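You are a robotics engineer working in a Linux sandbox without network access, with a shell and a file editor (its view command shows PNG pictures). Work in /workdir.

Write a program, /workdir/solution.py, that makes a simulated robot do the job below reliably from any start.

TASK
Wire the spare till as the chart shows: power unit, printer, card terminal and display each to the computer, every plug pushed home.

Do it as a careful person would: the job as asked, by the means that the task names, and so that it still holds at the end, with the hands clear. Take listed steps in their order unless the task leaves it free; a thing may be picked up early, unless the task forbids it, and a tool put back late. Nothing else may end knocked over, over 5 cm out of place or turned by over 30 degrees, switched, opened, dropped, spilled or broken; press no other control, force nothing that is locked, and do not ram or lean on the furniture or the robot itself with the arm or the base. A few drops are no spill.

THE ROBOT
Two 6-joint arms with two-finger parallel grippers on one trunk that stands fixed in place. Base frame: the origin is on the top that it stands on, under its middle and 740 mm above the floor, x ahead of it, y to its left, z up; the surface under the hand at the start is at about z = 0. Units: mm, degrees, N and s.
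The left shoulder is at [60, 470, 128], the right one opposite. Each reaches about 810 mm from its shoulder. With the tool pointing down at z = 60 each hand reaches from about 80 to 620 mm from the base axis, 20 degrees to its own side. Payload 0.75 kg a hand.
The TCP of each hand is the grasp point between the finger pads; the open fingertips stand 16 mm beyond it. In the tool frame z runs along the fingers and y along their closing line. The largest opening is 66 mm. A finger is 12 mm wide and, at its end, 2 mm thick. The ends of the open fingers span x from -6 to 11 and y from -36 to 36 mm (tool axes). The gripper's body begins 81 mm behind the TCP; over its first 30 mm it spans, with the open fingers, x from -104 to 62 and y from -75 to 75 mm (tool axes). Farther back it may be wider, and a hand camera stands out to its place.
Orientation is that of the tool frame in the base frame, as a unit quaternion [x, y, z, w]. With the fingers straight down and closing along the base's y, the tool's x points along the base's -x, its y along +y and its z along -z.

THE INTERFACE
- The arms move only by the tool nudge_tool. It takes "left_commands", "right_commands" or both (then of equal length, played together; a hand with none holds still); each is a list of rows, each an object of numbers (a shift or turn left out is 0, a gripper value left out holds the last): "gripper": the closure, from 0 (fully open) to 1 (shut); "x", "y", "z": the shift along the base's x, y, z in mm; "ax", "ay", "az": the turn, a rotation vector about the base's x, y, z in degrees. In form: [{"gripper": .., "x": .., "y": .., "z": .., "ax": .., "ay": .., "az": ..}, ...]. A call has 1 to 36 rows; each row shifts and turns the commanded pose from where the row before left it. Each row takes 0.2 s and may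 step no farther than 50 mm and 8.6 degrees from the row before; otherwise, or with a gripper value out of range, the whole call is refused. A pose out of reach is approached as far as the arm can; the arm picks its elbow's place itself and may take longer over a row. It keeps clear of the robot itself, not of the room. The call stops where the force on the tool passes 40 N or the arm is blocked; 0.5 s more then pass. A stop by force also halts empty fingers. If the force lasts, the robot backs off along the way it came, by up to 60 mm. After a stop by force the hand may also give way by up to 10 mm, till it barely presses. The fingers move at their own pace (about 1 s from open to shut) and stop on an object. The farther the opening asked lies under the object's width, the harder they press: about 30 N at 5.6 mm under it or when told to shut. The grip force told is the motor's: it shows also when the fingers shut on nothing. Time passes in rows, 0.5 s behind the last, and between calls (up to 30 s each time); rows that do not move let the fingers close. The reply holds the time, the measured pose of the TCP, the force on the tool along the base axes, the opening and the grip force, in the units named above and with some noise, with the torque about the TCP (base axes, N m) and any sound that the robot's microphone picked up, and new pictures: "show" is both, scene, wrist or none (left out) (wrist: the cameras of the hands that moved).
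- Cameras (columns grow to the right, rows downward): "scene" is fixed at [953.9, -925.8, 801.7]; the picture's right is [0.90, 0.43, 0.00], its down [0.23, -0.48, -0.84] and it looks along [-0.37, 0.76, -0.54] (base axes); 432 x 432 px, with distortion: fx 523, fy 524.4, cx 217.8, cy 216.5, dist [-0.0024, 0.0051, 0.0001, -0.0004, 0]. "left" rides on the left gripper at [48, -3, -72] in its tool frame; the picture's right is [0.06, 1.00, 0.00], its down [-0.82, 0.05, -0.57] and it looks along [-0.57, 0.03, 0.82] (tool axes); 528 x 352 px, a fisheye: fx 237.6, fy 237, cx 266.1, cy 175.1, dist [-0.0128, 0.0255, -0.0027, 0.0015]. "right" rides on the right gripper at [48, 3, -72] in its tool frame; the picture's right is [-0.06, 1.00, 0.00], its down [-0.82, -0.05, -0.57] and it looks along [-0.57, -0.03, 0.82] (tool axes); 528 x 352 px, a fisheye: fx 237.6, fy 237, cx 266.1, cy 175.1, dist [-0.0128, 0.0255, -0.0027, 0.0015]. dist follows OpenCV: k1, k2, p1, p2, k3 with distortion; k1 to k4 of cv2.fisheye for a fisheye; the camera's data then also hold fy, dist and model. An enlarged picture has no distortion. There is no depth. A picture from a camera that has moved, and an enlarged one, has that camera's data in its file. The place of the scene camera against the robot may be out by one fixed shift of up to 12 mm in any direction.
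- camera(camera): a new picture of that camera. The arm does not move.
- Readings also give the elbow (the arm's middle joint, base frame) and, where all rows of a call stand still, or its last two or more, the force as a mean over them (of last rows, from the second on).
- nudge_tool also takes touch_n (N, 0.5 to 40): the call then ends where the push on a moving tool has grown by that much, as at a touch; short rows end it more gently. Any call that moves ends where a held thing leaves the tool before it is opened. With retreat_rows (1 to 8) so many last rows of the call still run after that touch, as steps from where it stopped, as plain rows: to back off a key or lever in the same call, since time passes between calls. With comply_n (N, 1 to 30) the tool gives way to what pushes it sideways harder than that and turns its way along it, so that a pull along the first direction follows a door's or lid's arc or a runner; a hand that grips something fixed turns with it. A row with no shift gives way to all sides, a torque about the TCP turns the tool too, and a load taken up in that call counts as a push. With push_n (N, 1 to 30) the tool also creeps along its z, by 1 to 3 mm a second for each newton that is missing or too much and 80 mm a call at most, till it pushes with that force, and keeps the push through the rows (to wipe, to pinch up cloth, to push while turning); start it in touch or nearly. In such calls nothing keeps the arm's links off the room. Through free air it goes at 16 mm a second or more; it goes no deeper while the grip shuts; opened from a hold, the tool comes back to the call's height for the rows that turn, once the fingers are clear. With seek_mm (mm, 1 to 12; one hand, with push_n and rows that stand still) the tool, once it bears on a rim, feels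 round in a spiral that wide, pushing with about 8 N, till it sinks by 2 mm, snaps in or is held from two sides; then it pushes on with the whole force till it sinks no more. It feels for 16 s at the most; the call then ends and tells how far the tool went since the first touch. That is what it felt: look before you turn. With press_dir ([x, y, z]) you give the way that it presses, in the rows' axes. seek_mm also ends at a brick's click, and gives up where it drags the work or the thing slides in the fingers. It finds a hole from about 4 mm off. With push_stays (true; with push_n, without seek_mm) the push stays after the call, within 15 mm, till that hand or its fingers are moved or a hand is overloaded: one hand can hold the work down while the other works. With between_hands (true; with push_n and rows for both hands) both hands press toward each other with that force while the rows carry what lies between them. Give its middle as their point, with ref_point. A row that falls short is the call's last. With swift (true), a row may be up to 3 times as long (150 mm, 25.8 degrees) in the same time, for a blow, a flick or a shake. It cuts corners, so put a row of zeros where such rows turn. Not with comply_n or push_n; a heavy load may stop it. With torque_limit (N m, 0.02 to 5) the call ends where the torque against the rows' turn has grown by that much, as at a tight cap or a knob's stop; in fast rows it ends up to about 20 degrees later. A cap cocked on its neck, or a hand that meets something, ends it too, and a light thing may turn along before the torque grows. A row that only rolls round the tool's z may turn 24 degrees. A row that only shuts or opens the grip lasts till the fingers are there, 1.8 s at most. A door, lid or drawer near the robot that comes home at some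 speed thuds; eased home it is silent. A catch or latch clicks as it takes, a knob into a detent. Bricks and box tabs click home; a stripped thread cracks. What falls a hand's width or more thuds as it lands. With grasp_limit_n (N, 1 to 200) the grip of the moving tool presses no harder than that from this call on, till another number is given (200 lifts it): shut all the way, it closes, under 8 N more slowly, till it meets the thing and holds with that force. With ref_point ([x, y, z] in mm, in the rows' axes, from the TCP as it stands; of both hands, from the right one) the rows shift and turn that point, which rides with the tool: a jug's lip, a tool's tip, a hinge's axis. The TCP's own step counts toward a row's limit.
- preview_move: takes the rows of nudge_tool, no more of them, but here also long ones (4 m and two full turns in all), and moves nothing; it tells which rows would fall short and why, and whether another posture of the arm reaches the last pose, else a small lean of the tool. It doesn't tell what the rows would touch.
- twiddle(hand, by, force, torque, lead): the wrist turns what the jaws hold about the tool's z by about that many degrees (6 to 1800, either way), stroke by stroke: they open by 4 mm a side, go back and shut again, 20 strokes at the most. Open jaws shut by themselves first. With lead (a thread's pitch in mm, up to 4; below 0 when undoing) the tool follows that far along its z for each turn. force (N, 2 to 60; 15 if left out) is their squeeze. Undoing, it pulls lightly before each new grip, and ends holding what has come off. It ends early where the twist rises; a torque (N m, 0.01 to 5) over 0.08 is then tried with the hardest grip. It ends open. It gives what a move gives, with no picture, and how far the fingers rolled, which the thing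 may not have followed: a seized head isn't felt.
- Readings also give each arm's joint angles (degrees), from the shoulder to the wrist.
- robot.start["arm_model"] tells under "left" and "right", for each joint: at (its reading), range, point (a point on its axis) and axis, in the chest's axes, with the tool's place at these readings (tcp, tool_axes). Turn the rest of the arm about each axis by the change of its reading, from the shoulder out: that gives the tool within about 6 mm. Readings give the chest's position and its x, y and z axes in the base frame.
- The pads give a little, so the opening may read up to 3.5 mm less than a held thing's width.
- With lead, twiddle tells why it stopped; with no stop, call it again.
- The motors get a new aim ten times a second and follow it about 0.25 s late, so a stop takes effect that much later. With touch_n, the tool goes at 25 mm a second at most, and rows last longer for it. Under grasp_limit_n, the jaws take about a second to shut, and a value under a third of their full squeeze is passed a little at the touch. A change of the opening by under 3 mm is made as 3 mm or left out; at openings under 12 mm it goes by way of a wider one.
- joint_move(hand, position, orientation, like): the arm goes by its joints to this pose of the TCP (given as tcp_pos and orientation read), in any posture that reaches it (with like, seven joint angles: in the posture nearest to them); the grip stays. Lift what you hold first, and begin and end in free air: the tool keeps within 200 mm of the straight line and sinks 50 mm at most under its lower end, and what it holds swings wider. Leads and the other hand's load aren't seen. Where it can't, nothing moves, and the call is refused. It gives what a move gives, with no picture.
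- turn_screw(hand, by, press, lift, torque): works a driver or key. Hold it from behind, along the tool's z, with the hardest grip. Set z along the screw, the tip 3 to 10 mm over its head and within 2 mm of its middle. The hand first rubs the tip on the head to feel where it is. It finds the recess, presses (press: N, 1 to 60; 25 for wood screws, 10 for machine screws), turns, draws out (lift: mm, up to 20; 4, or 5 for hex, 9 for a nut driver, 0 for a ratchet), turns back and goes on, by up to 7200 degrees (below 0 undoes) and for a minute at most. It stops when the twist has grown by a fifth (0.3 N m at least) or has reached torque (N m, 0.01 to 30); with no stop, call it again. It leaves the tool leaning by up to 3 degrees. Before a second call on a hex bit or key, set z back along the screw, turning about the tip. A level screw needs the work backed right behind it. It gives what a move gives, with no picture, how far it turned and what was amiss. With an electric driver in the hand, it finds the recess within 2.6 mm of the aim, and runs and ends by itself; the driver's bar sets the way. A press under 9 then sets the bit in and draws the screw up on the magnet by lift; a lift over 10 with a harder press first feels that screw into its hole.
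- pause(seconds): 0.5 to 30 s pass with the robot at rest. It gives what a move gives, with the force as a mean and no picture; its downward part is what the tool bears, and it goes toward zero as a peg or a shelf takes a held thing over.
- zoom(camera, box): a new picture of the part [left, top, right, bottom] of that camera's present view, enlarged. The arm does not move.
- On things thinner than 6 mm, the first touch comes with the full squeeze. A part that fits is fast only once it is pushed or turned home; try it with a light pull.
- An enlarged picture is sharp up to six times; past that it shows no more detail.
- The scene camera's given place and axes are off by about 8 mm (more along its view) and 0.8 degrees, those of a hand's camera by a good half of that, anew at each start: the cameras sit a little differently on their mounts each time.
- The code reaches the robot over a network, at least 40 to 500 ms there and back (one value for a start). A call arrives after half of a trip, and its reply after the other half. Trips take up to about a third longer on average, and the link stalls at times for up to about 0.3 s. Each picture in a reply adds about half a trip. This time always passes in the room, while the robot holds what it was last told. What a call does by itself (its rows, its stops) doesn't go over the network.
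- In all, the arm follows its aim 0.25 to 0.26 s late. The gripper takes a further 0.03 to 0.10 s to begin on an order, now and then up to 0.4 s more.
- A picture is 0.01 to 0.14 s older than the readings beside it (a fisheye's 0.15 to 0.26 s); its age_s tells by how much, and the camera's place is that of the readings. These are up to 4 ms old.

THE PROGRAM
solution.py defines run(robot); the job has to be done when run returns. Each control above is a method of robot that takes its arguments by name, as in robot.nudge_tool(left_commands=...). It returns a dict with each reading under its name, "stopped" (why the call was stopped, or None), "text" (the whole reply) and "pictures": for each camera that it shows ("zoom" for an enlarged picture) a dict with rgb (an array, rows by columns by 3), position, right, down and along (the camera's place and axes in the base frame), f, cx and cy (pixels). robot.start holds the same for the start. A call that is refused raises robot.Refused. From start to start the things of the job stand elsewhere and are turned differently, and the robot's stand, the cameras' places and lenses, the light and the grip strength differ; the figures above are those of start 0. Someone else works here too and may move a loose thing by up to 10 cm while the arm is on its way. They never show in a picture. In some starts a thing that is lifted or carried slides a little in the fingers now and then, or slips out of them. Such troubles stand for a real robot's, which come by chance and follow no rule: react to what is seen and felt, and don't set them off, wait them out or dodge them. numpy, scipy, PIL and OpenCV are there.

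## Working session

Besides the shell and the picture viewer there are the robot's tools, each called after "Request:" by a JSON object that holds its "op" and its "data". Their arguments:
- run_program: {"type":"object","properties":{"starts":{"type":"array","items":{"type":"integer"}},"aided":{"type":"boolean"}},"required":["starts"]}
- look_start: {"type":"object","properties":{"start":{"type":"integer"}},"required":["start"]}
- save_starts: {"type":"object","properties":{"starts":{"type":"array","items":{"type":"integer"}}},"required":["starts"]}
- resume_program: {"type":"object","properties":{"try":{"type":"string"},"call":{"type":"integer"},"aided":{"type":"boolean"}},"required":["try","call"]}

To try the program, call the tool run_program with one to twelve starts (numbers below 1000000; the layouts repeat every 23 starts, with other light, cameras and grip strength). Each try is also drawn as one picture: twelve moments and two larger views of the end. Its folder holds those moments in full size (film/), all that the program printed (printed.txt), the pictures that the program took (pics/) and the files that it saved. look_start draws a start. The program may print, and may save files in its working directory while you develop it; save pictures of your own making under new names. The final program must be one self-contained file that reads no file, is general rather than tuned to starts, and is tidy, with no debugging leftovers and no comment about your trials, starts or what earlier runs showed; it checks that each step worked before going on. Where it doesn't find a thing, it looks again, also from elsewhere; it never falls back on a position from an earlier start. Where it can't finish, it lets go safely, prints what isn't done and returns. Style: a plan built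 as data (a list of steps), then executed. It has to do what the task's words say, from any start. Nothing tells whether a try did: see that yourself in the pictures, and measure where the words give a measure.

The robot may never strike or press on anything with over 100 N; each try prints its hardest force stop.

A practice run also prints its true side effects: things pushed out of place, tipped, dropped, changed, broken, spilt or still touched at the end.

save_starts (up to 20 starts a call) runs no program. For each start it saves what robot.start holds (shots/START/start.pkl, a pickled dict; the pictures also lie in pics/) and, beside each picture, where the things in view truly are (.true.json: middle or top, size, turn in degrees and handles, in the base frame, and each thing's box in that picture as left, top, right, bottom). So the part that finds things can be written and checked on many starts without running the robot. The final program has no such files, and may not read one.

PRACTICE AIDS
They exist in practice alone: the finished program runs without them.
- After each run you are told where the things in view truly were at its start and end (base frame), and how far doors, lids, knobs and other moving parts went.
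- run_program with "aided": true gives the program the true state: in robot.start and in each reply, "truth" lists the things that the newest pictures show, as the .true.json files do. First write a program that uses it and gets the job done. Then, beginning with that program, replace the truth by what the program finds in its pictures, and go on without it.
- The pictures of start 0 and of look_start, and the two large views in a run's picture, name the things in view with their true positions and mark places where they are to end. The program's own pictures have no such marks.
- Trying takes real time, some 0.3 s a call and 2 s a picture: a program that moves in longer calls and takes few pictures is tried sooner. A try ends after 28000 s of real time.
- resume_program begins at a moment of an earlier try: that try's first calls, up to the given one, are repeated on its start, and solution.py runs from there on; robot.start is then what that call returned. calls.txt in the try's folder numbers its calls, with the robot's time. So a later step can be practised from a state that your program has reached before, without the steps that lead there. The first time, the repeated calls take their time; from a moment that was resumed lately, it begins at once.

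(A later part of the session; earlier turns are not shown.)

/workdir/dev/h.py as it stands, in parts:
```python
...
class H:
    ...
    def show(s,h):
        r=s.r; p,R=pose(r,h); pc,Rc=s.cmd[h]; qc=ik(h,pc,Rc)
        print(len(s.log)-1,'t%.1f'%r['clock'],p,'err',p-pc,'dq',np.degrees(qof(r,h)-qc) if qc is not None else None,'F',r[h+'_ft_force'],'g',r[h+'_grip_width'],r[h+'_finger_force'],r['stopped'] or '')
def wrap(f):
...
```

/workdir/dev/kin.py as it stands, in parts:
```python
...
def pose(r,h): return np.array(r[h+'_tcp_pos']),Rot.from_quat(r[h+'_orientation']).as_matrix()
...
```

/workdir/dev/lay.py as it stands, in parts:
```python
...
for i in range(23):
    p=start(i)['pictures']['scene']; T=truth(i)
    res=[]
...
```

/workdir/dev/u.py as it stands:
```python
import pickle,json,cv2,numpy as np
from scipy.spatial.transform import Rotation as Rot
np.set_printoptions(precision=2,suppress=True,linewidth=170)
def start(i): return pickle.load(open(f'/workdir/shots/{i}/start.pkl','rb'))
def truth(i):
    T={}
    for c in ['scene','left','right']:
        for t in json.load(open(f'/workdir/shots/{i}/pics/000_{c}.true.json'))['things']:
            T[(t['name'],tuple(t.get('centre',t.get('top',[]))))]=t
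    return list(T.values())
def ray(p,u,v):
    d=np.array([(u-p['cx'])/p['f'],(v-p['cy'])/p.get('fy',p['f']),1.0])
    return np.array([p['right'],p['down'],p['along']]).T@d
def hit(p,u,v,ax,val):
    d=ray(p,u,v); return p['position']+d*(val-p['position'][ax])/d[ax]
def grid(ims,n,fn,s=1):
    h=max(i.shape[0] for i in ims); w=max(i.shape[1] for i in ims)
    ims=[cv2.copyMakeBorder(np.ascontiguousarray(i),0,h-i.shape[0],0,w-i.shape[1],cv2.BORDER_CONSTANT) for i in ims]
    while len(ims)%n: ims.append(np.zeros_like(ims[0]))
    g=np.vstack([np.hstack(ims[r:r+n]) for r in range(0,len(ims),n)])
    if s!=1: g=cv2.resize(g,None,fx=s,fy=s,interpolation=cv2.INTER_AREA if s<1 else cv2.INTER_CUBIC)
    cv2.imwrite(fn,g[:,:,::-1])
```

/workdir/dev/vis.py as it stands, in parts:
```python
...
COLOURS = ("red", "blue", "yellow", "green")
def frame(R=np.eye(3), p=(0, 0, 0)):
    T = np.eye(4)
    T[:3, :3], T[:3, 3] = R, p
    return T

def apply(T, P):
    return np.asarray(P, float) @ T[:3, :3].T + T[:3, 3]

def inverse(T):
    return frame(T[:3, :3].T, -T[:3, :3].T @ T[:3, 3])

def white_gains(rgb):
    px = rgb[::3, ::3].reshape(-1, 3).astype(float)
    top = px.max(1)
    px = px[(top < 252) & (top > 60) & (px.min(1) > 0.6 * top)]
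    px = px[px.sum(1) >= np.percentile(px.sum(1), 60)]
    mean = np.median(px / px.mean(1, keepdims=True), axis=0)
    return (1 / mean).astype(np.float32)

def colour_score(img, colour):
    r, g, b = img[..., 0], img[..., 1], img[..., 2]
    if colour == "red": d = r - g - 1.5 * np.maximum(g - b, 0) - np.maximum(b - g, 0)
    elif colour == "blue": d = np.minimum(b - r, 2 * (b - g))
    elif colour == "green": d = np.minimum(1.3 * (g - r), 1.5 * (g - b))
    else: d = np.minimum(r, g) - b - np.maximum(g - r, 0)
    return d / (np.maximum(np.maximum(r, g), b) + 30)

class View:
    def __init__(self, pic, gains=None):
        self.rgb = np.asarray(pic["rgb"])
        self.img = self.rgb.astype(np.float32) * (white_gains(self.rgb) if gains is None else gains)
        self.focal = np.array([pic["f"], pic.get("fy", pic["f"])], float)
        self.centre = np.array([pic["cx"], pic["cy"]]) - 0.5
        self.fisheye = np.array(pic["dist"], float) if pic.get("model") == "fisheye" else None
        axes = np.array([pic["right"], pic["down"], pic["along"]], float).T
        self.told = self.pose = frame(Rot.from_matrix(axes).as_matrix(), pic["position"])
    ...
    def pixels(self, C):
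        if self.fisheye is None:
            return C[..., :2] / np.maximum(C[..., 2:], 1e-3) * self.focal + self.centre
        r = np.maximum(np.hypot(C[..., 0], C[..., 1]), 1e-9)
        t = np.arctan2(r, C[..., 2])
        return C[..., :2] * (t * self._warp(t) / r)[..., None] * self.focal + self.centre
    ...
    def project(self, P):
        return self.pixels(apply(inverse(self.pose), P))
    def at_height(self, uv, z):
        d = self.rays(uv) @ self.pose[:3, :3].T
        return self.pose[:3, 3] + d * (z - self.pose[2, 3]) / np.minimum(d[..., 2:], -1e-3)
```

View /workdir/v/a.png

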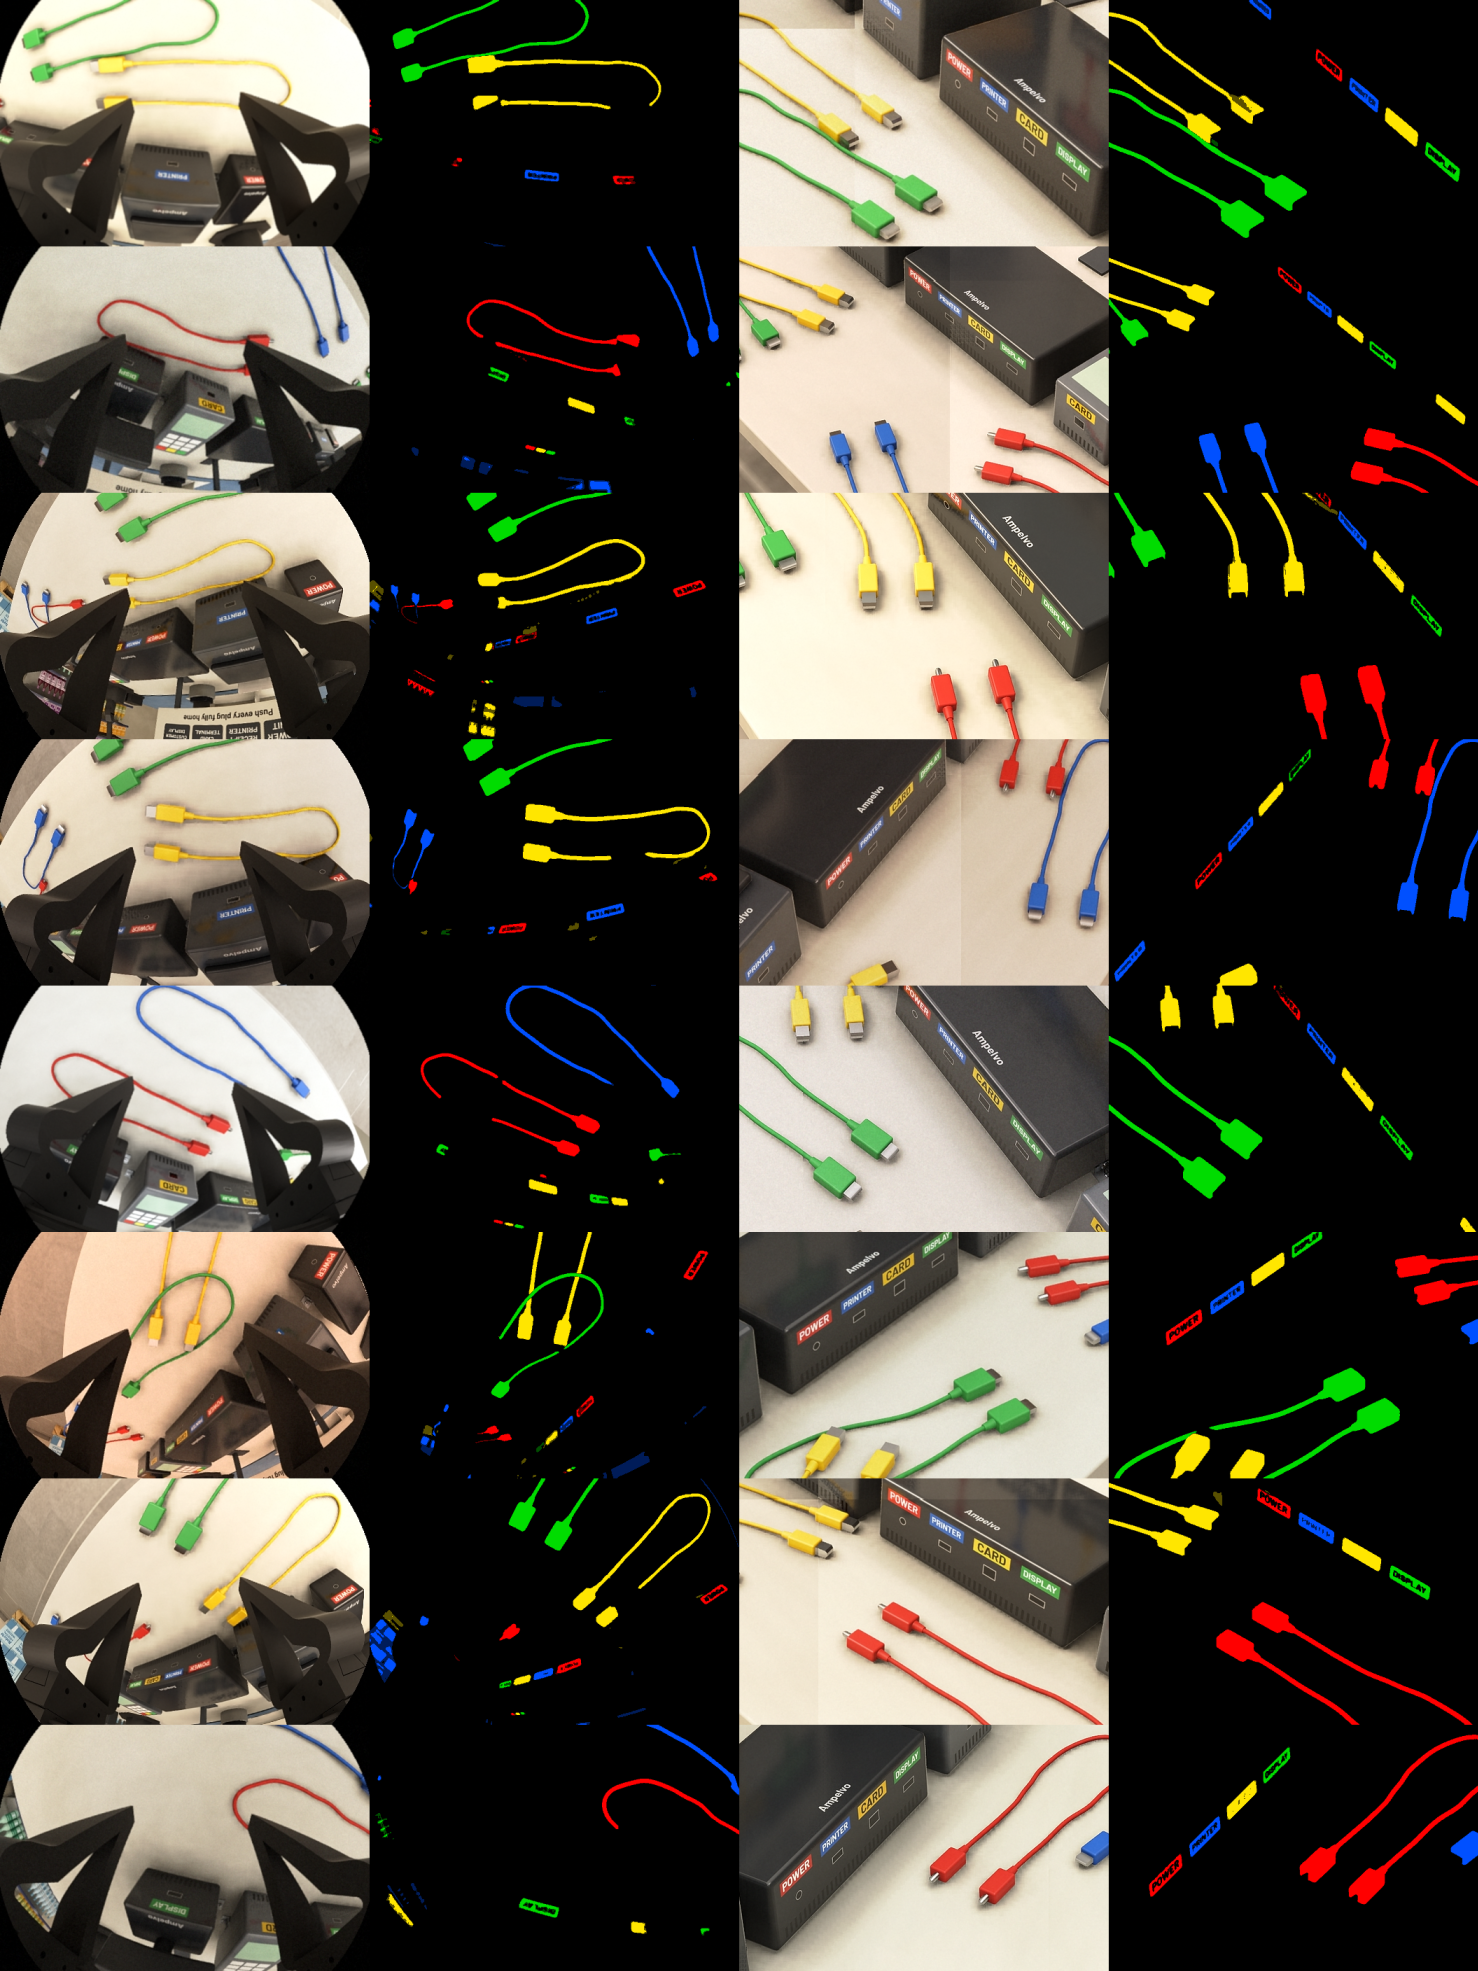

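```bash
cd /workdir/dev && python3 - <<'EOF'
s=open('vis.py').read()
a=s.index('def colour_score'); b=s.index('class View')
s=s[:a]+'''HUES = {"red": (0, 27), "blue": (222, 36), "yellow": (52, 24), "green": (125, 44)}

def colourness(img, colour, relative=True):
    hue, sat, top = cv2.split(cv2.cvtColor(img, cv2.COLOR_RGB2HSV))
    middle, width = HUES[colour]
    member = np.clip((width - np.abs((hue - middle + 180) % 360 - 180)) / 8, 0, 1)
    return member * sat * top / (top + 30 if relative else 255)

'''+s[b:]
s+='''
def unit(v):
    v = np.asarray(v, float)
    return v / np.maximum(np.linalg.norm(v, axis=-1, keepdims=True), 1e-12)

def twist(x):
    return frame(Rot.from_rotvec(np.radians(x[3:6])).as_matrix(), x[:3])

def sample(img, uv, outside=np.nan):
    uv = np.asarray(uv, np.float32)
    flat = uv.reshape(-1, 2)
    rows = np.resize(flat, (-(-len(flat) // 1024), 1024, 2))
    out = cv2.remap(img, rows, None, cv2.INTER_LINEAR, borderValue=(outside,) * 4)
    return out.reshape(-1, *img.shape[2:])[:len(flat)].reshape(uv.shape[:-1] + img.shape[2:])

def snap(signal, uv, normal, reach, blur=1.0):
    """Moves outline points along their normals to where the signal falls most steeply."""
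    step = max(0.5, blur / 2)
    lag = np.arange(-4, 5) * step
    kernel = -lag * np.exp(-0.5 * (lag / blur) ** 2)
    kernel /= kernel[:4].sum()
    n = int(np.ceil(reach / step)) + 1
    t = np.arange(-n - 4, n + 5) * step
    profile = sample(signal, uv[:, None] + t[:, None] * normal[:, None])
    fall = np.nan_to_num(np.lib.stride_tricks.sliding_window_view(profile, 9, axis=1) @ kernel)
    t = t[4:-4]
    k = 1 + np.argmax((fall * (1 - 0.4 * (t / t[-1]) ** 2))[:, 1:-1], axis=1)
    a, b, c = (fall[np.arange(len(uv)), k + d] for d in (-1, 0, 1))
    shift = t[k] + step * np.clip(0.5 * (c - a) / np.maximum(2 * b - a - c, 1e-9), -1, 1)
    return uv + shift[:, None] * normal, np.where((b >= a) & (b >= c), b, 0)

def solve(residuals, x, spread, scale=1.0, rounds=4, mean=0.0):
    """Robust Gauss-Newton fit with a Gaussian prior. Gives the values and their covariance."""
    x, spread = np.array(x, float), np.asarray(spread, float)
    for _ in range(rounds):
        r = residuals(x) / scale
        J = np.stack([(residuals(x + d) / scale - r) * 1e3 for d in np.eye(len(x)) * 1e-3], 1)
        step = np.zeros(len(x))
        for _ in range(4):
            w = 1 / (1 + ((r + J @ step) / 2) ** 2)
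            A = J.T @ (J * w[:, None]) + np.diag(spread ** -2)
            step = -np.linalg.solve(A, J.T @ (w * r) + (x - mean) / spread ** 2)
        x += step
    return x, np.linalg.inv(A)

def outline_in(view, T, points, along, outward):
    """Pixels and outward image normals of outline points; T takes them to the camera's frame."""
    uv = view.pixels(apply(T, points))
    tangent = unit(view.pixels(apply(T, points + 0.1 * along)) - uv)
    normal = tangent[:, ::-1] * [1, -1]
    side = np.sum(normal * (view.pixels(apply(T, points + 0.1 * outward)) - uv), 1)
    return uv, normal * np.where(side < 0, -1, 1)[:, None]

def edge(a, b, outward, n):
    a, b = np.asarray(a, float), np.asarray(b, float)
    t = (np.arange(n)[:, None] + 0.5) / n
    return np.stack([a + t * (b - a), np.tile(unit(b - a), (n, 1)), np.tile(outward, (n, 1))])
'''
open('vis.py','w').write(s)
EOF
cat > fing.py <<'EOF'
from u import *; from vis import *; from kin import *
def nominal(h):
    s=1 if h=='right' else -1
    return frame(Rot.from_matrix(np.array([[-.06*s,1,0],[-.82,-.049*s,-.574],[-.573,-.034*s,.819]]).T).as_matrix(),[48,3*s,-72])
def fingers(g,m):
    xr,xf,sr,sf,th,so,si,gs,go=m
    E=[]
    for s in (-1,1):
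        y=(g*gs+go)/2
        E+=[edge([xr+2*sr,s*(y+th+2*so),14],[xr+26*sr,s*(y+th+26*so),-10],[1,0,.5],12),edge([xr-1,s*y,16],[xf+1,s*y,16],[0,-s,0],8),edge([xf-2*sf,s*(y+2*si),14],[xf-30*sf,s*(y+30*si),-14],[0,-s,0],10)]
    return np.concatenate(E,1)
M=np.array([6,-6,.33,.33,2,.45,.075,1,0])
D=[]
for s in range(23,35):
  L=pickle.load(open(f'../runs/009_start{s}/log.pkl','rb'))
  for h in SH:
    V=[(View(r['pictures']['zoom'],np.ones(3,np.float32)),L[i-1][2][h+'_grip_width']) for i,(n,k,r) in enumerate(L) if n=='zoom' and k['camera']==h]
    for v,g in V: v.sig=-np.log(v.img.max(2)+25)
    D.append([s,h,V,np.zeros(6),None])
print(np.mean([inverse(frame(*pose(r,'right')[::-1]))@View(r['pictures']['right']).pose for n,k,r in L if 'right' in r['pictures']],0).round(4).tolist())
SP=[4,4,4,.45,.45,.45]
for reach in (40,25,12,6,4,3):
  for d in D:
    s,h,V,x,_=d; obs=[]
    for v,g in V:
      uv,n=outline_in(v,inverse(nominal(h)@twist(x)),*fingers(g,M)); p,w=snap(v.sig,uv,n,reach,max(1,reach/10)); obs.append((p,n*(w>.3)[:,None]))
    def res(x,M,V=V,obs=obs,h=h): return np.concatenate([((v.pixels(apply(inverse(nominal(h)@twist(x)),fingers(g,M)[0]))-p)*n).sum(1) for (v,g),(p,n) in zip(V,obs)])
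    d[3],_=solve(lambda x:res(x,M),x,SP,scale=max(.5,reach/8),rounds=2); d[4]=res
  # joint linear step
  N=9+6*len(D); A=np.diag(np.r_[1/np.array([3,3,.1,.1,1,.2,.1,.05,1])**2,np.tile(1/np.array(SP)**2,len(D))]); b=A@np.r_[M-[6,-6,.33,.33,2,.45,.075,1,0],np.concatenate([d[3] for d in D])]; R=[]
  for i,d in enumerate(D):
    r=d[4](d[3],M); J=np.zeros((len(r),N)); sc=max(.5,reach/8); R.append(r)
    for j in range(9): J[:,j]=(d[4](d[3],M+np.eye(9)[j]*1e-4)-r)*1e4
    for j in range(6): J[:,9+6*i+j]=(d[4](d[3]+np.eye(6)[j]*1e-4,M)-r)*1e4
    w=1/(1+(r/sc/2)**2)/sc**2; A+=J.T@(J*w[:,None]); b+=J.T@(w*r)
  dx=-np.linalg.solve(A,b); M=M+dx[:9]
  for i,d in enumerate(D): d[3]=d[3]+dx[9+6*i:15+6*i]
  R=np.concatenate(R); print(reach,M.round(3).tolist(),np.median(np.abs(R[R!=0])))
X=np.array([d[3] for d in D]); print(X.mean(0),X.std(0),np.abs(X).max(0))
ims=[]
for d in D[:4]:
  for v,g in d[2][::2]:
    im=(255*(v.rgb/255)**.6).astype(np.uint8)
    for p in v.pixels(apply(inverse(nominal(d[1])@twist(d[3])),fingers(g,M)[0])): cv2.circle(im,tuple(np.round(p).astype(int)),2,(0,255,0),-1)
    ims.append(im)
grid(ims,4,'../v/a.png',.65)
EOF
python3 fing.py
```

```text
[[-0.0607, -0.8162, -0.5746, 48.4228], [0.9982, -0.0499, -0.0347, 2.8833], [-0.0003, -0.5756, 0.8177, -71.8462], [0.0, 0.0, 0.0, 1.0]]
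40 [7.965, -2.543, 0.223, 0.423, 2.402, 0.41, 0.113, 1.031, 0.202] 3.499262948398631
25 [8.496, -1.593, 0.192, 0.38, 1.416, 0.462, 0.107, 1.018, -0.003] 0.721890834216152
12 [8.507, -1.652, 0.193, 0.37, 1.611, 0.454, 0.103, 1.021, -0.071] 0.20276804432730924
6 [8.51, -1.605, 0.196, 0.364, 1.701, 0.449, 0.1, 1.021, -0.081] 0.15429224015128873
4 [8.409, -1.701, 0.198, 0.363, 1.775, 0.445, 0.1, 1.022, -0.081] 0.13927613368727398
3 [8.412, -1.7, 0.197, 0.364, 1.762, 0.446, 0.1, 1.022, -0.084] 0.13724507424480917
[-0.1   0.25  0.5  -0.06 -0.09  0.02] [2.07 2.12 5.54 0.36 0.3  0.29] [ 6.1   5.94 11.93  0.86  0.76  0.66]
```

View /workdir/v/a.png

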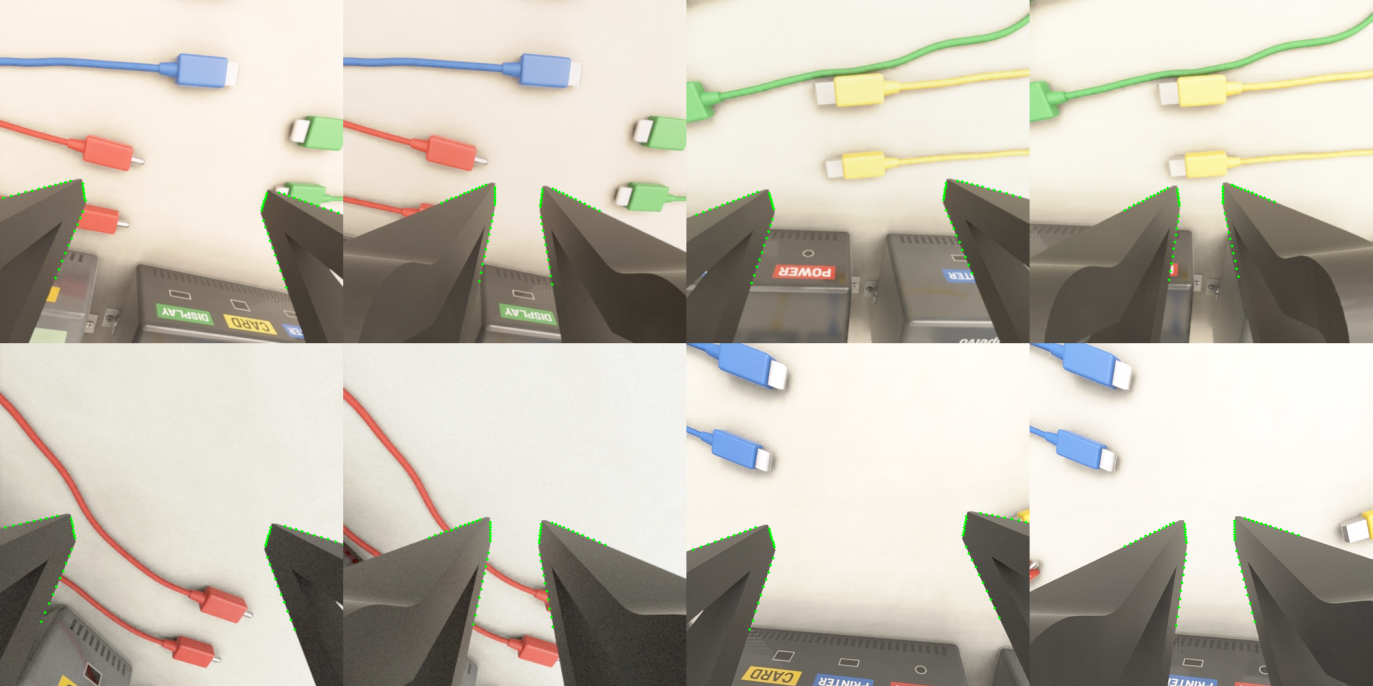

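```bash
cd /workdir/dev && sed -i 's/1,.2,.1,.05,1\])/1,.2,.1,.0001,1])/; s/SP=\[4,4,4,.45,.45,.45\]/SP=[2.2,2.2,5.5,.35,.35,.35]/' fing.py && python3 fing.py | tail -2 && cat >> vis.py <<'EOF'

LABEL_HALF, LABEL_UP, SOCKET_Z = np.array([20.0, 6.5]), 20.0, 32.0
BODY_HALF = {c: np.array([14, 10.5 if c == "green" else 8, 6.0]) for c in COLOURS}
TIP = {"red": (10, 2.75, 2.75), "blue": (9, 6, 2.5), "yellow": (13, 5.8, 4), "green": (9, 7, 2.3)}
ROUNDING, RELIEF = 2.0, 12.0
SIGNS = np.array([[x, y, z] for x in (-1, 1) for y in (-1, 1) for z in (-1, 1)], float)

def flat(x, y, z, yaw, roll=0.0):
    return frame(Rot.from_euler("xz", [roll, yaw], degrees=True).as_matrix(), (x, y, z))

def label_outline():
    """In the socket's frame: x into the device, y to the left, z up."""
    w, h = LABEL_HALF
    return np.concatenate([e for s in (-1, 1) for e in (
        edge([0, 1 - w, LABEL_UP + s * h], [0, w - 1, LABEL_UP + s * h], [0, 0, s], 14),
        edge([0, s * w, LABEL_UP + 1 - h], [0, s * w, LABEL_UP + h - 1], [0, s, 0], 6))], 1)

def ray_gap(eye, points, a, b):
    """Distance of the rays from the eye through the points from the segment a-b."""
    d = unit(points - eye)
    on = np.linspace(a, b, 8) - eye
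    return np.linalg.norm(np.cross(d[:, None], on), axis=2).min(1)

def body_outline(colour, eye):
    """Silhouette of a plug's body from the eye, in the plug's frame: x towards the tip, z up."""
    half = BODY_HALF[colour]
    corners = SIGNS * (half - ROUNDING)
    axis = unit(-eye)
    side = unit(np.cross(axis, [0.9, 0.4, 0.01]))
    local = (corners - eye) @ np.array([side, np.cross(axis, side), axis]).T
    ring = corners[cv2.convexHull((local[:, :2] / local[:, 2:]).astype(np.float32), returnPoints=False)[:, 0]]
    edges = []
    for a, b in zip(ring, np.roll(ring, -1, 0)):
        n = unit(np.cross(a - eye, b - eye))
        n *= np.sign(n @ a)
        edges.append(edge(a + ROUNDING * n, b + ROUNDING * n, n, max(2, int(np.linalg.norm(np.cross(b - a, axis)) / 1.2))))
    edges = np.concatenate(edges, 1)
    length, w, h = TIP[colour]
    keep = ray_gap(eye, edges[0], [-half[0], 0, 0], [-half[0] - RELIEF, 0, 0]) > 4.6
    d = edges[0] - eye
    d[np.abs(d) < 1e-6] = 1e-6
    t = (np.array([[half[0], -w - .6, -h - .6], [half[0] + length, w + .6, h + .6]])[:, None] - eye) / d
    keep &= t.min(0).max(1) > t.max(0).min(1)
    return edges[:, keep]

class Patch:
    def __init__(self, view, point, radius):
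        self.view = view
        C = apply(inverse(view.pose), point)
        uv = view.pixels(C + SIGNS * radius)
        size = view.img.shape[1::-1]
        self.low = np.clip(uv.min(0) - 12, 0, np.array(size) - 2).astype(int)
        high = np.clip(uv.max(0) + 12, self.low + 2, size).astype(int)
        self.img = view.img[self.low[1]:high[1], self.low[0]:high[0]]
        self.scale = view.focal[0] / (np.linalg.norm(C) if view.fisheye is not None else max(C[2], 1))

def fit_outline(patch, signal, pose, outline, spread, reaches, floor, hidden=None):
    """Refines an object's pose on the edges of a signal. Gives it with the share of edges found."""
    view, x = patch.view, np.zeros(6)
    to_camera = inverse(view.pose) @ pose
    for reach in reaches:
        T = to_camera @ twist(x)
        E = outline(inverse(T)[:3, 3])
        uv, normal = outline_in(view, T, *E)
        px = max(1.5, reach * patch.scale)
        found, strength = snap(signal, uv - patch.low, normal, px, max(0.8, px / 8))
        found += patch.low
        good = strength > max(floor, 0.35 * np.percentile(strength, 75))
        if hidden is not None:
            good &= sample(hidden, found, 1) == 0
        if good.sum() < 6:
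            return pose, 0.0
        def residuals(x):
            return np.sum((view.pixels(apply(to_camera @ twist(x), E[0][good])) - found[good]) * normal[good], 1)
        x, _ = solve(residuals, x, spread, max(0.4, px / 6), 2)
    patch.edges = (E[0][good], found[good], normal[good])
    return pose @ twist(x), np.sum(np.abs(residuals(x)) < max(0.9, 0.45 * patch.scale)) / len(uv)

def fit_label(view, colour, pose, spread=(8, 8, 1, .3, .3, 8), hidden=None):
    patch = Patch(view, apply(pose, [0, 0, LABEL_UP]), 26)
    k = int(np.clip(2.5 * patch.scale, 2, 15)) | 1
    signal = cv2.morphologyEx(colourness(patch.img, colour, False), cv2.MORPH_CLOSE, np.ones((k, k)))
    return fit_outline(patch, signal, pose, lambda eye: label_outline(), spread, (4, 2, 1), 0.04, hidden) + (patch,)

def fit_plug(view, colour, pose, spread=(8, 8, .5, .5, .5, 15), hidden=None):
    patch = Patch(view, pose[:3, 3], 22)
    return fit_outline(patch, colourness(patch.img, colour), pose, lambda eye: body_outline(colour, eye), spread, (5, 3, 1.5, .8), 0.08, hidden) + (patch,)

def find_labels(view):
    labels = []
    for colour in COLOURS:
        mask = cv2.morphologyEx((colourness(view.img, colour) > 0.24).astype(np.uint8), cv2.MORPH_CLOSE, np.ones((5, 5)))
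        for contour in cv2.findContours(mask, cv2.RETR_LIST, cv2.CHAIN_APPROX_SIMPLE)[0]:
            m = cv2.moments(cv2.convexHull(contour))
            if m["m00"] < 40: continue
            uv = np.array([m["m10"], m["m01"]]) / m["m00"]
            a = 0.5 * np.arctan2(2 * m["mu11"], m["mu20"] - m["mu02"])
            p, q = view.at_height([uv, uv + [np.cos(a), np.sin(a)]], SOCKET_Z + LABEL_UP)
            if not (-100 < p[0] < 750 and abs(p[1]) < 700): continue
            inward = np.cross(q - p, [0, 0, 1])
            inward *= np.sign(inward @ (p - view.pose[:3, 3]))
            pose = flat(p[0], p[1], SOCKET_Z, np.degrees(np.arctan2(inward[1], inward[0])))
            area = cv2.contourArea(cv2.convexHull(view.project(apply(pose, label_outline()[0])).astype(np.float32)))
            if not 0.4 * area < m["m00"] < 2 * area: continue
            pose, share, _ = fit_label(view, colour, pose)
            E = label_outline()
            around = np.nanmedian(sample(view.img, view.project(apply(pose, E[0] + 3.5 * E[2]))).max(1))
            if share > 0.5 and around < 150: labels.append((colour, pose, share))
    return labels
EOF
cat >> u.py <<'EOF'
def mosaic(tiles):
    f=tiles[0]['f']; B=np.array([[-t['cx']/t['f'],-t['cy']/t['f'],(t['rgb'].shape[1]-t['cx'])/t['f'],(t['rgb'].shape[0]-t['cy'])/t['f']] for t in tiles])*f
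    lo=np.floor(B[:,:2].min(0)); w,h=np.ceil(B[:,2:].max(0)-lo).astype(int); M=np.zeros((h,w,3),np.uint8)
    for t,b in zip(tiles,B):
        x0,y0=np.floor(b[:2]-lo).astype(int); x1,y1=np.ceil(b[2:]-lo).astype(int); k=t['f']/f
        A=np.array([[k,0,(x0+lo[0]+.5)*k+t['cx']-.5],[0,k,(y0+lo[1]+.5)*k+t['cy']-.5]])
        M[y0:y1,x0:x1]=cv2.warpAffine(t['rgb'],A,(x1-x0,y1-y0),flags=cv2.INTER_LINEAR|cv2.WARP_INVERSE_MAP,borderMode=cv2.BORDER_REPLICATE)
    return {**tiles[0],'rgb':M,'cx':-lo[0],'cy':-lo[1]}
def yawof(T): return np.degrees(np.arctan2(T[1,0],T[0,0]))
EOF
python3 -c "
from u import *; from vis import *
for s in range(23,35):
  L=pickle.load(open(f'../runs/009_start{s}/log.pkl','rb'))
  v=View(mosaic([r['pictures']['zoom'] for n,k,r in L[2:18]]),white_gains(L[1][2]['pictures']['scene']['rgb']))
  lab=sorted(find_labels(v),key=lambda l:l[1][1,3])
  print(s,' '.join('%s(%.0f,%.0f,%.0f|%.1f)'%(c[0],T[0,3],T[1,3],(yawof(T)+90)%180-90,sh) for c,T,sh in lab))
"
```

```text
3 [8.422, -1.481, 0.196, 0.364, 1.697, 0.447, 0.1, 1.0, -0.078] 0.13844349628068844
[-0.1  -0.1   2.54 -0.03 -0.08  0.01] [2.02 2.07 5.44 0.34 0.29 0.28] [ 6.03  6.17 10.94  0.68  0.64  0.65]
23 r(431,-306,2|0.6) b(431,-190,0|0.9) r(432,-73,2|0.8) b(432,-21,0|1.0) y(432,31,1|0.7) g(433,83,1|1.0) y(433,185,1|0.8) g(433,305,1|0.8)
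24 r(414,-381,3|0.7) b(414,-263,1|0.8) r(413,-143,2|0.6) b(413,-90,1|0.8) y(413,-37,3|0.5) g(413,16,1|0.7) y(413,121,1|0.8) g(413,243,1|0.7)
25 r(402,-372,1|0.8) b(402,-255,1|0.9) r(402,-136,1|0.7) b(402,-83,0|0.9) y(402,-31,2|0.5) g(402,23,1|0.8) y(402,126,1|0.8) g(402,248,1|0.8)
26 r(421,-393,-0|0.9) b(422,-281,-1|0.9) r(423,-166,-0|0.8) b(423,-115,-1|0.8) y(424,-63,-0|0.8) g(424,-12,-1|0.8) y(425,89,-0|0.9) g(426,208,-0|0.9)
27 r(431,-353,-1|0.8) b(431,-238,-1|0.9) r(431,-120,-2|0.8) b(432,-68,-1|0.9) g(432,37,-1|0.8) y(432,140,-1|0.8)
28 r(438,-370,2|0.8) b(438,-252,1|0.8) r(438,-133,2|0.8) b(438,-79,1|0.9) y(438,-26,2|0.6) g(438,27,1|0.8) y(438,131,1|0.8) g(437,253,0|0.8)
29 r(380,-353,2|0.8) b(380,-239,1|0.9) r(379,-122,1|0.8) b(379,-70,0|1.0) y(379,-18,2|0.6) g(378,34,1|0.9) y(378,136,1|0.8) g(377,257,1|0.9)
30 r(421,-340,-1|0.9) b(419,-223,-1|1.0) r(418,-103,-1|0.7) b(417,-49,-1|0.8) y(416,5,-2|0.7) g(416,58,-1|0.8) y(415,164,-2|0.7) g(414,288,-2|0.8)
31 r(409,-343,-2|0.9) b(409,-226,-1|0.9) r(409,-107,-1|0.9) b(409,-54,-1|0.8) y(409,-2,-1|0.7) g(409,51,-2|0.8) y(409,155,-1|0.9) g(409,277,-2|0.8)
32 g(171,-343,0|0.9) y(172,-222,1|0.6) g(172,-120,0|0.8) y(173,-67,2|0.6) b(173,-15,0|0.9) r(174,38,1|0.7) b(174,156,0|0.8) r(175,273,2|0.7)
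33 r(420,-373,2|0.8) b(420,-256,1|0.8) r(420,-137,2|0.8) b(419,-84,1|0.8) y(420,-31,3|0.7) g(419,22,1|0.8) g(419,247,2|0.9)
34 r(431,-378,0|0.9) b(431,-265,0|0.9) r(432,-151,0|0.9) b(432,-100,0|0.8) y(432,-50,0|0.8) g(432,0,0|0.9) y(433,99,0|0.9) g(433,214,-0|0.9)
```

```bash
cd /workdir/dev && cat >> vis.py <<'EOF'

def hull_mask(view, solids, grow=0, mask=None):
    """Marks the picture's pixels that convex solids (points in the base frame) cover."""
    mask = np.zeros(view.img.shape[:2], np.uint8) if mask is None else mask
    for points in solids:
        hull = cv2.convexHull(np.clip(view.project(points), -1e4, 1e4).round().astype(np.int32))
        cv2.fillConvexPoly(mask, hull, 1)
        if grow:
            cv2.polylines(mask, [hull], True, 1, int(2 * grow))
    return mask

def finger_slabs(gap):
    z = np.array([16, 8, 0, -10, -20, -30, -40, -50, -57])
    depth = 16 - z
    front, rear = -1.5 - 0.364 * depth, 8.4 + 0.196 * depth + 0.2 * np.maximum(depth - 35, 0)
    inner, outer = gap / 2 + 0.075 * depth, gap / 2 + np.minimum(1.7 + 0.447 * depth, 26)
    rings = [[[(x, s * y, z[i]) for x in (front[i], rear[i]) for y in (inner[i], outer[i])] for i in range(len(z))] for s in (-1, 1)]
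    return [np.array(a + b) for ring in rings for a, b in zip(ring, ring[1:])]

def plug_probes(colour):
    half = BODY_HALF[colour]
    body = [(x, y, 0, 1.0) for x in (-11, -5.5, 0, 5.5, 10) for y in (2 - half[1], 0, half[1] - 2)]
    tail = [(-x, 0, 0, 1.5) for x in (17, 21, 25, 29)]
    clear = [(x, s * y, 0, -0.6) for s in (-1, 1) for x, y in ((-24, 8), (-30, 8), (-7, half[1] + 7), (7, half[1] + 7), (22, 6))]
    return np.array(body + tail + clear + [(20, 0, 0, -2), (25, 0, 0, -1)])

def find_plugs(view, colour, hidden, within, count=2):
    mask = ((colourness(view.img, colour) > 0.24) & (hidden == 0)).astype(np.uint8)
    mask = cv2.morphologyEx(mask, cv2.MORPH_CLOSE, np.ones((3, 3)))
    soft = cv2.GaussianBlur(np.where(hidden, np.float32(0.4), mask), (0, 0), 1.2)
    probes = plug_probes(colour)
    grid = np.array([(x, y, 0) for x in range(-12, 13, 2) for y in range(-12, 13, 2)])
    turned = np.array([apply(flat(0, 0, 0, yaw), probes[:, :3]) for yaw in range(0, 360, 10)])
    plugs = []
    for _ in range(count + 3):
        v, u = np.nonzero(mask)
        uv = np.stack([u, v], 1)
        if not len(uv): break
        P = view.at_height(uv, 6)
        thickness = cv2.distanceTransform(mask, cv2.DIST_L2, 5)[v, u] * np.linalg.norm(P - view.pose[:3, 3], axis=1) / view.focal[0]
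        thickness *= within(P)
        if thickness.max() < 4.4: break
        middle = P[thickness.argmax()]
        scores = sample(soft, view.project(middle + grid[:, None, None] + turned), 0.4) @ probes[:, 3]
        i, j = np.unravel_index(scores.argmax(), scores.shape)
        pose, share, patch = fit_plug(view, colour, flat(*(middle + grid[i]), 10 * j), hidden=hidden)
        score = sample(soft, view.project(apply(pose, probes[:, :3])), 0.4) @ probes[:, 3] / 21
        if share > 0.3 and score > 0.5: plugs.append((pose, share, score))
        mask &= 1 - hull_mask(view, [apply(pose, SIGNS * BODY_HALF[colour]), middle + 4 * SIGNS])
    return sorted(plugs, key=lambda p: -p[1] - p[2])[:count]
EOF
python3 -c "
from u import *; from vis import *
import time
ims=[]
for s in range(23,35):
  L=pickle.load(open(f'../runs/009_start{s}/log.pkl','rb'))
  v=View(mosaic([r['pictures']['zoom'] for n,k,r in L[2:18]]),white_gains(L[1][2]['pictures']['scene']['rgb']))
  lab=find_labels(v); fx=np.median([l[1][0,3] for l in lab]); sg=1 if fx>300 else -1
  hid=hull_mask(v,[apply(T,label_outline()[0]) for c,T,_ in lab],3)
  T=truth(s%23); out=[]; t=time.time()
  for c in COLOURS:
    for P,sh,sc in find_plugs(v,c,hid,lambda P:(abs((P[:,0]-fx)*sg-150)<150)&(abs(P[:,1])<650)):
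      t_=min([x for x in T if x['name']==c+' plug'],key=lambda x:np.linalg.norm(x['centre']-P[:3,3]))
      out.append('%s%.0f|%.1f,%.1f'%(c[0],(yawof(P)-t_['yaw']-90+180)%360-180,sh,sc))
      if s in(23,28,32):
        u=v.project(P[:3,3]).astype(int); im=cv2.resize(v.rgb[u[1]-45:u[1]+45,u[0]-45:u[0]+45],None,fx=2,fy=2,interpolation=cv2.INTER_CUBIC)
        for p in (v.project(apply(P,body_outline(c,apply(inverse(P),v.pose[:3,3]))[0]))-u+45+.5)*2-.5: cv2.circle(im,tuple(np.round(p).astype(int)),1,(0,0,0),-1)
        ims.append(im)
  print(s,len(out),' '.join(out),'%.1fs'%(time.time()-t))
grid(ims,8,'../v/a.png')
"
```

```text
23 8 r0|0.8,1.0 r1|0.8,1.0 b-0|0.9,1.0 b-0|0.8,1.0 y-0|0.9,1.0 y3|0.6,1.0 g1|0.8,1.0 g0|0.7,1.0 0.6s
24 8 r0|0.9,1.0 r0|0.9,1.0 b1|1.0,0.9 b1|0.9,0.9 y-0|0.7,1.0 y-0|0.6,1.0 g1|0.8,1.0 g-0|0.8,1.0 0.7s
25 8 r0|0.8,1.0 r1|0.7,1.0 b0|1.0,1.0 b1|0.9,1.0 y2|0.7,1.0 y2|0.7,1.0 g0|0.9,1.0 g0|0.8,1.0 0.7s
26 8 r-1|0.7,1.0 r-1|0.7,1.0 b-0|0.8,1.0 b-0|0.7,1.0 y0|0.9,1.0 y-0|0.8,1.0 g-1|0.7,1.0 g-1|0.7,1.0 0.6s
27 8 r-0|0.8,1.0 r-0|0.7,1.0 b-0|1.0,1.0 b-0|0.9,1.0 y-0|0.9,1.0 y0|0.6,1.0 g-1|0.8,1.0 g-1|0.8,1.0 0.7s
28 8 r0|0.6,1.0 r0|0.5,1.0 b-0|0.8,1.0 b-0|0.8,1.0 y2|0.8,1.0 y2|0.7,1.0 g-0|0.9,1.0 g0|0.7,1.0 0.8s
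29 8 r0|0.8,1.0 r0|0.8,1.0 b1|1.0,1.0 b1|1.0,1.0 y1|0.7,1.0 y0|0.7,1.0 g1|1.0,1.0 g1|0.9,1.0 0.6s
30 8 r0|0.7,1.0 r-0|0.5,1.0 b0|0.9,1.0 b-0|0.9,1.0 y0|0.8,0.9 y-1|0.8,1.0 g1|0.8,1.0 g0|0.7,1.0 0.7s
31 8 r-1|0.9,0.9 r-1|0.8,1.0 b0|0.9,1.0 b-0|0.9,1.0 y-1|0.6,0.9 y3|0.6,0.9 g-0|0.9,0.9 g-0|0.9,1.0 0.7s
32 8 r0|0.9,1.0 r-0|0.8,1.0 b-0|1.0,1.0 b-0|1.0,1.0 y2|0.7,1.0 y2|0.7,1.0 g0|0.8,1.0 g-8|0.4,0.5 0.7s
33 7 r0|0.9,1.0 r1|0.8,1.0 b-0|0.9,1.0 b-0|0.9,1.0 y0|0.8,1.0 g0|0.9,1.0 g0|0.9,1.0 0.6s
34 8 r-2|0.8,1.0 r-2|0.8,1.0 b-1|0.7,1.0 b-0|0.7,1.0 y0|1.0,1.0 y0|1.0,1.0 g-1|0.9,1.0 g-0|0.7,1.0 0.6s
```

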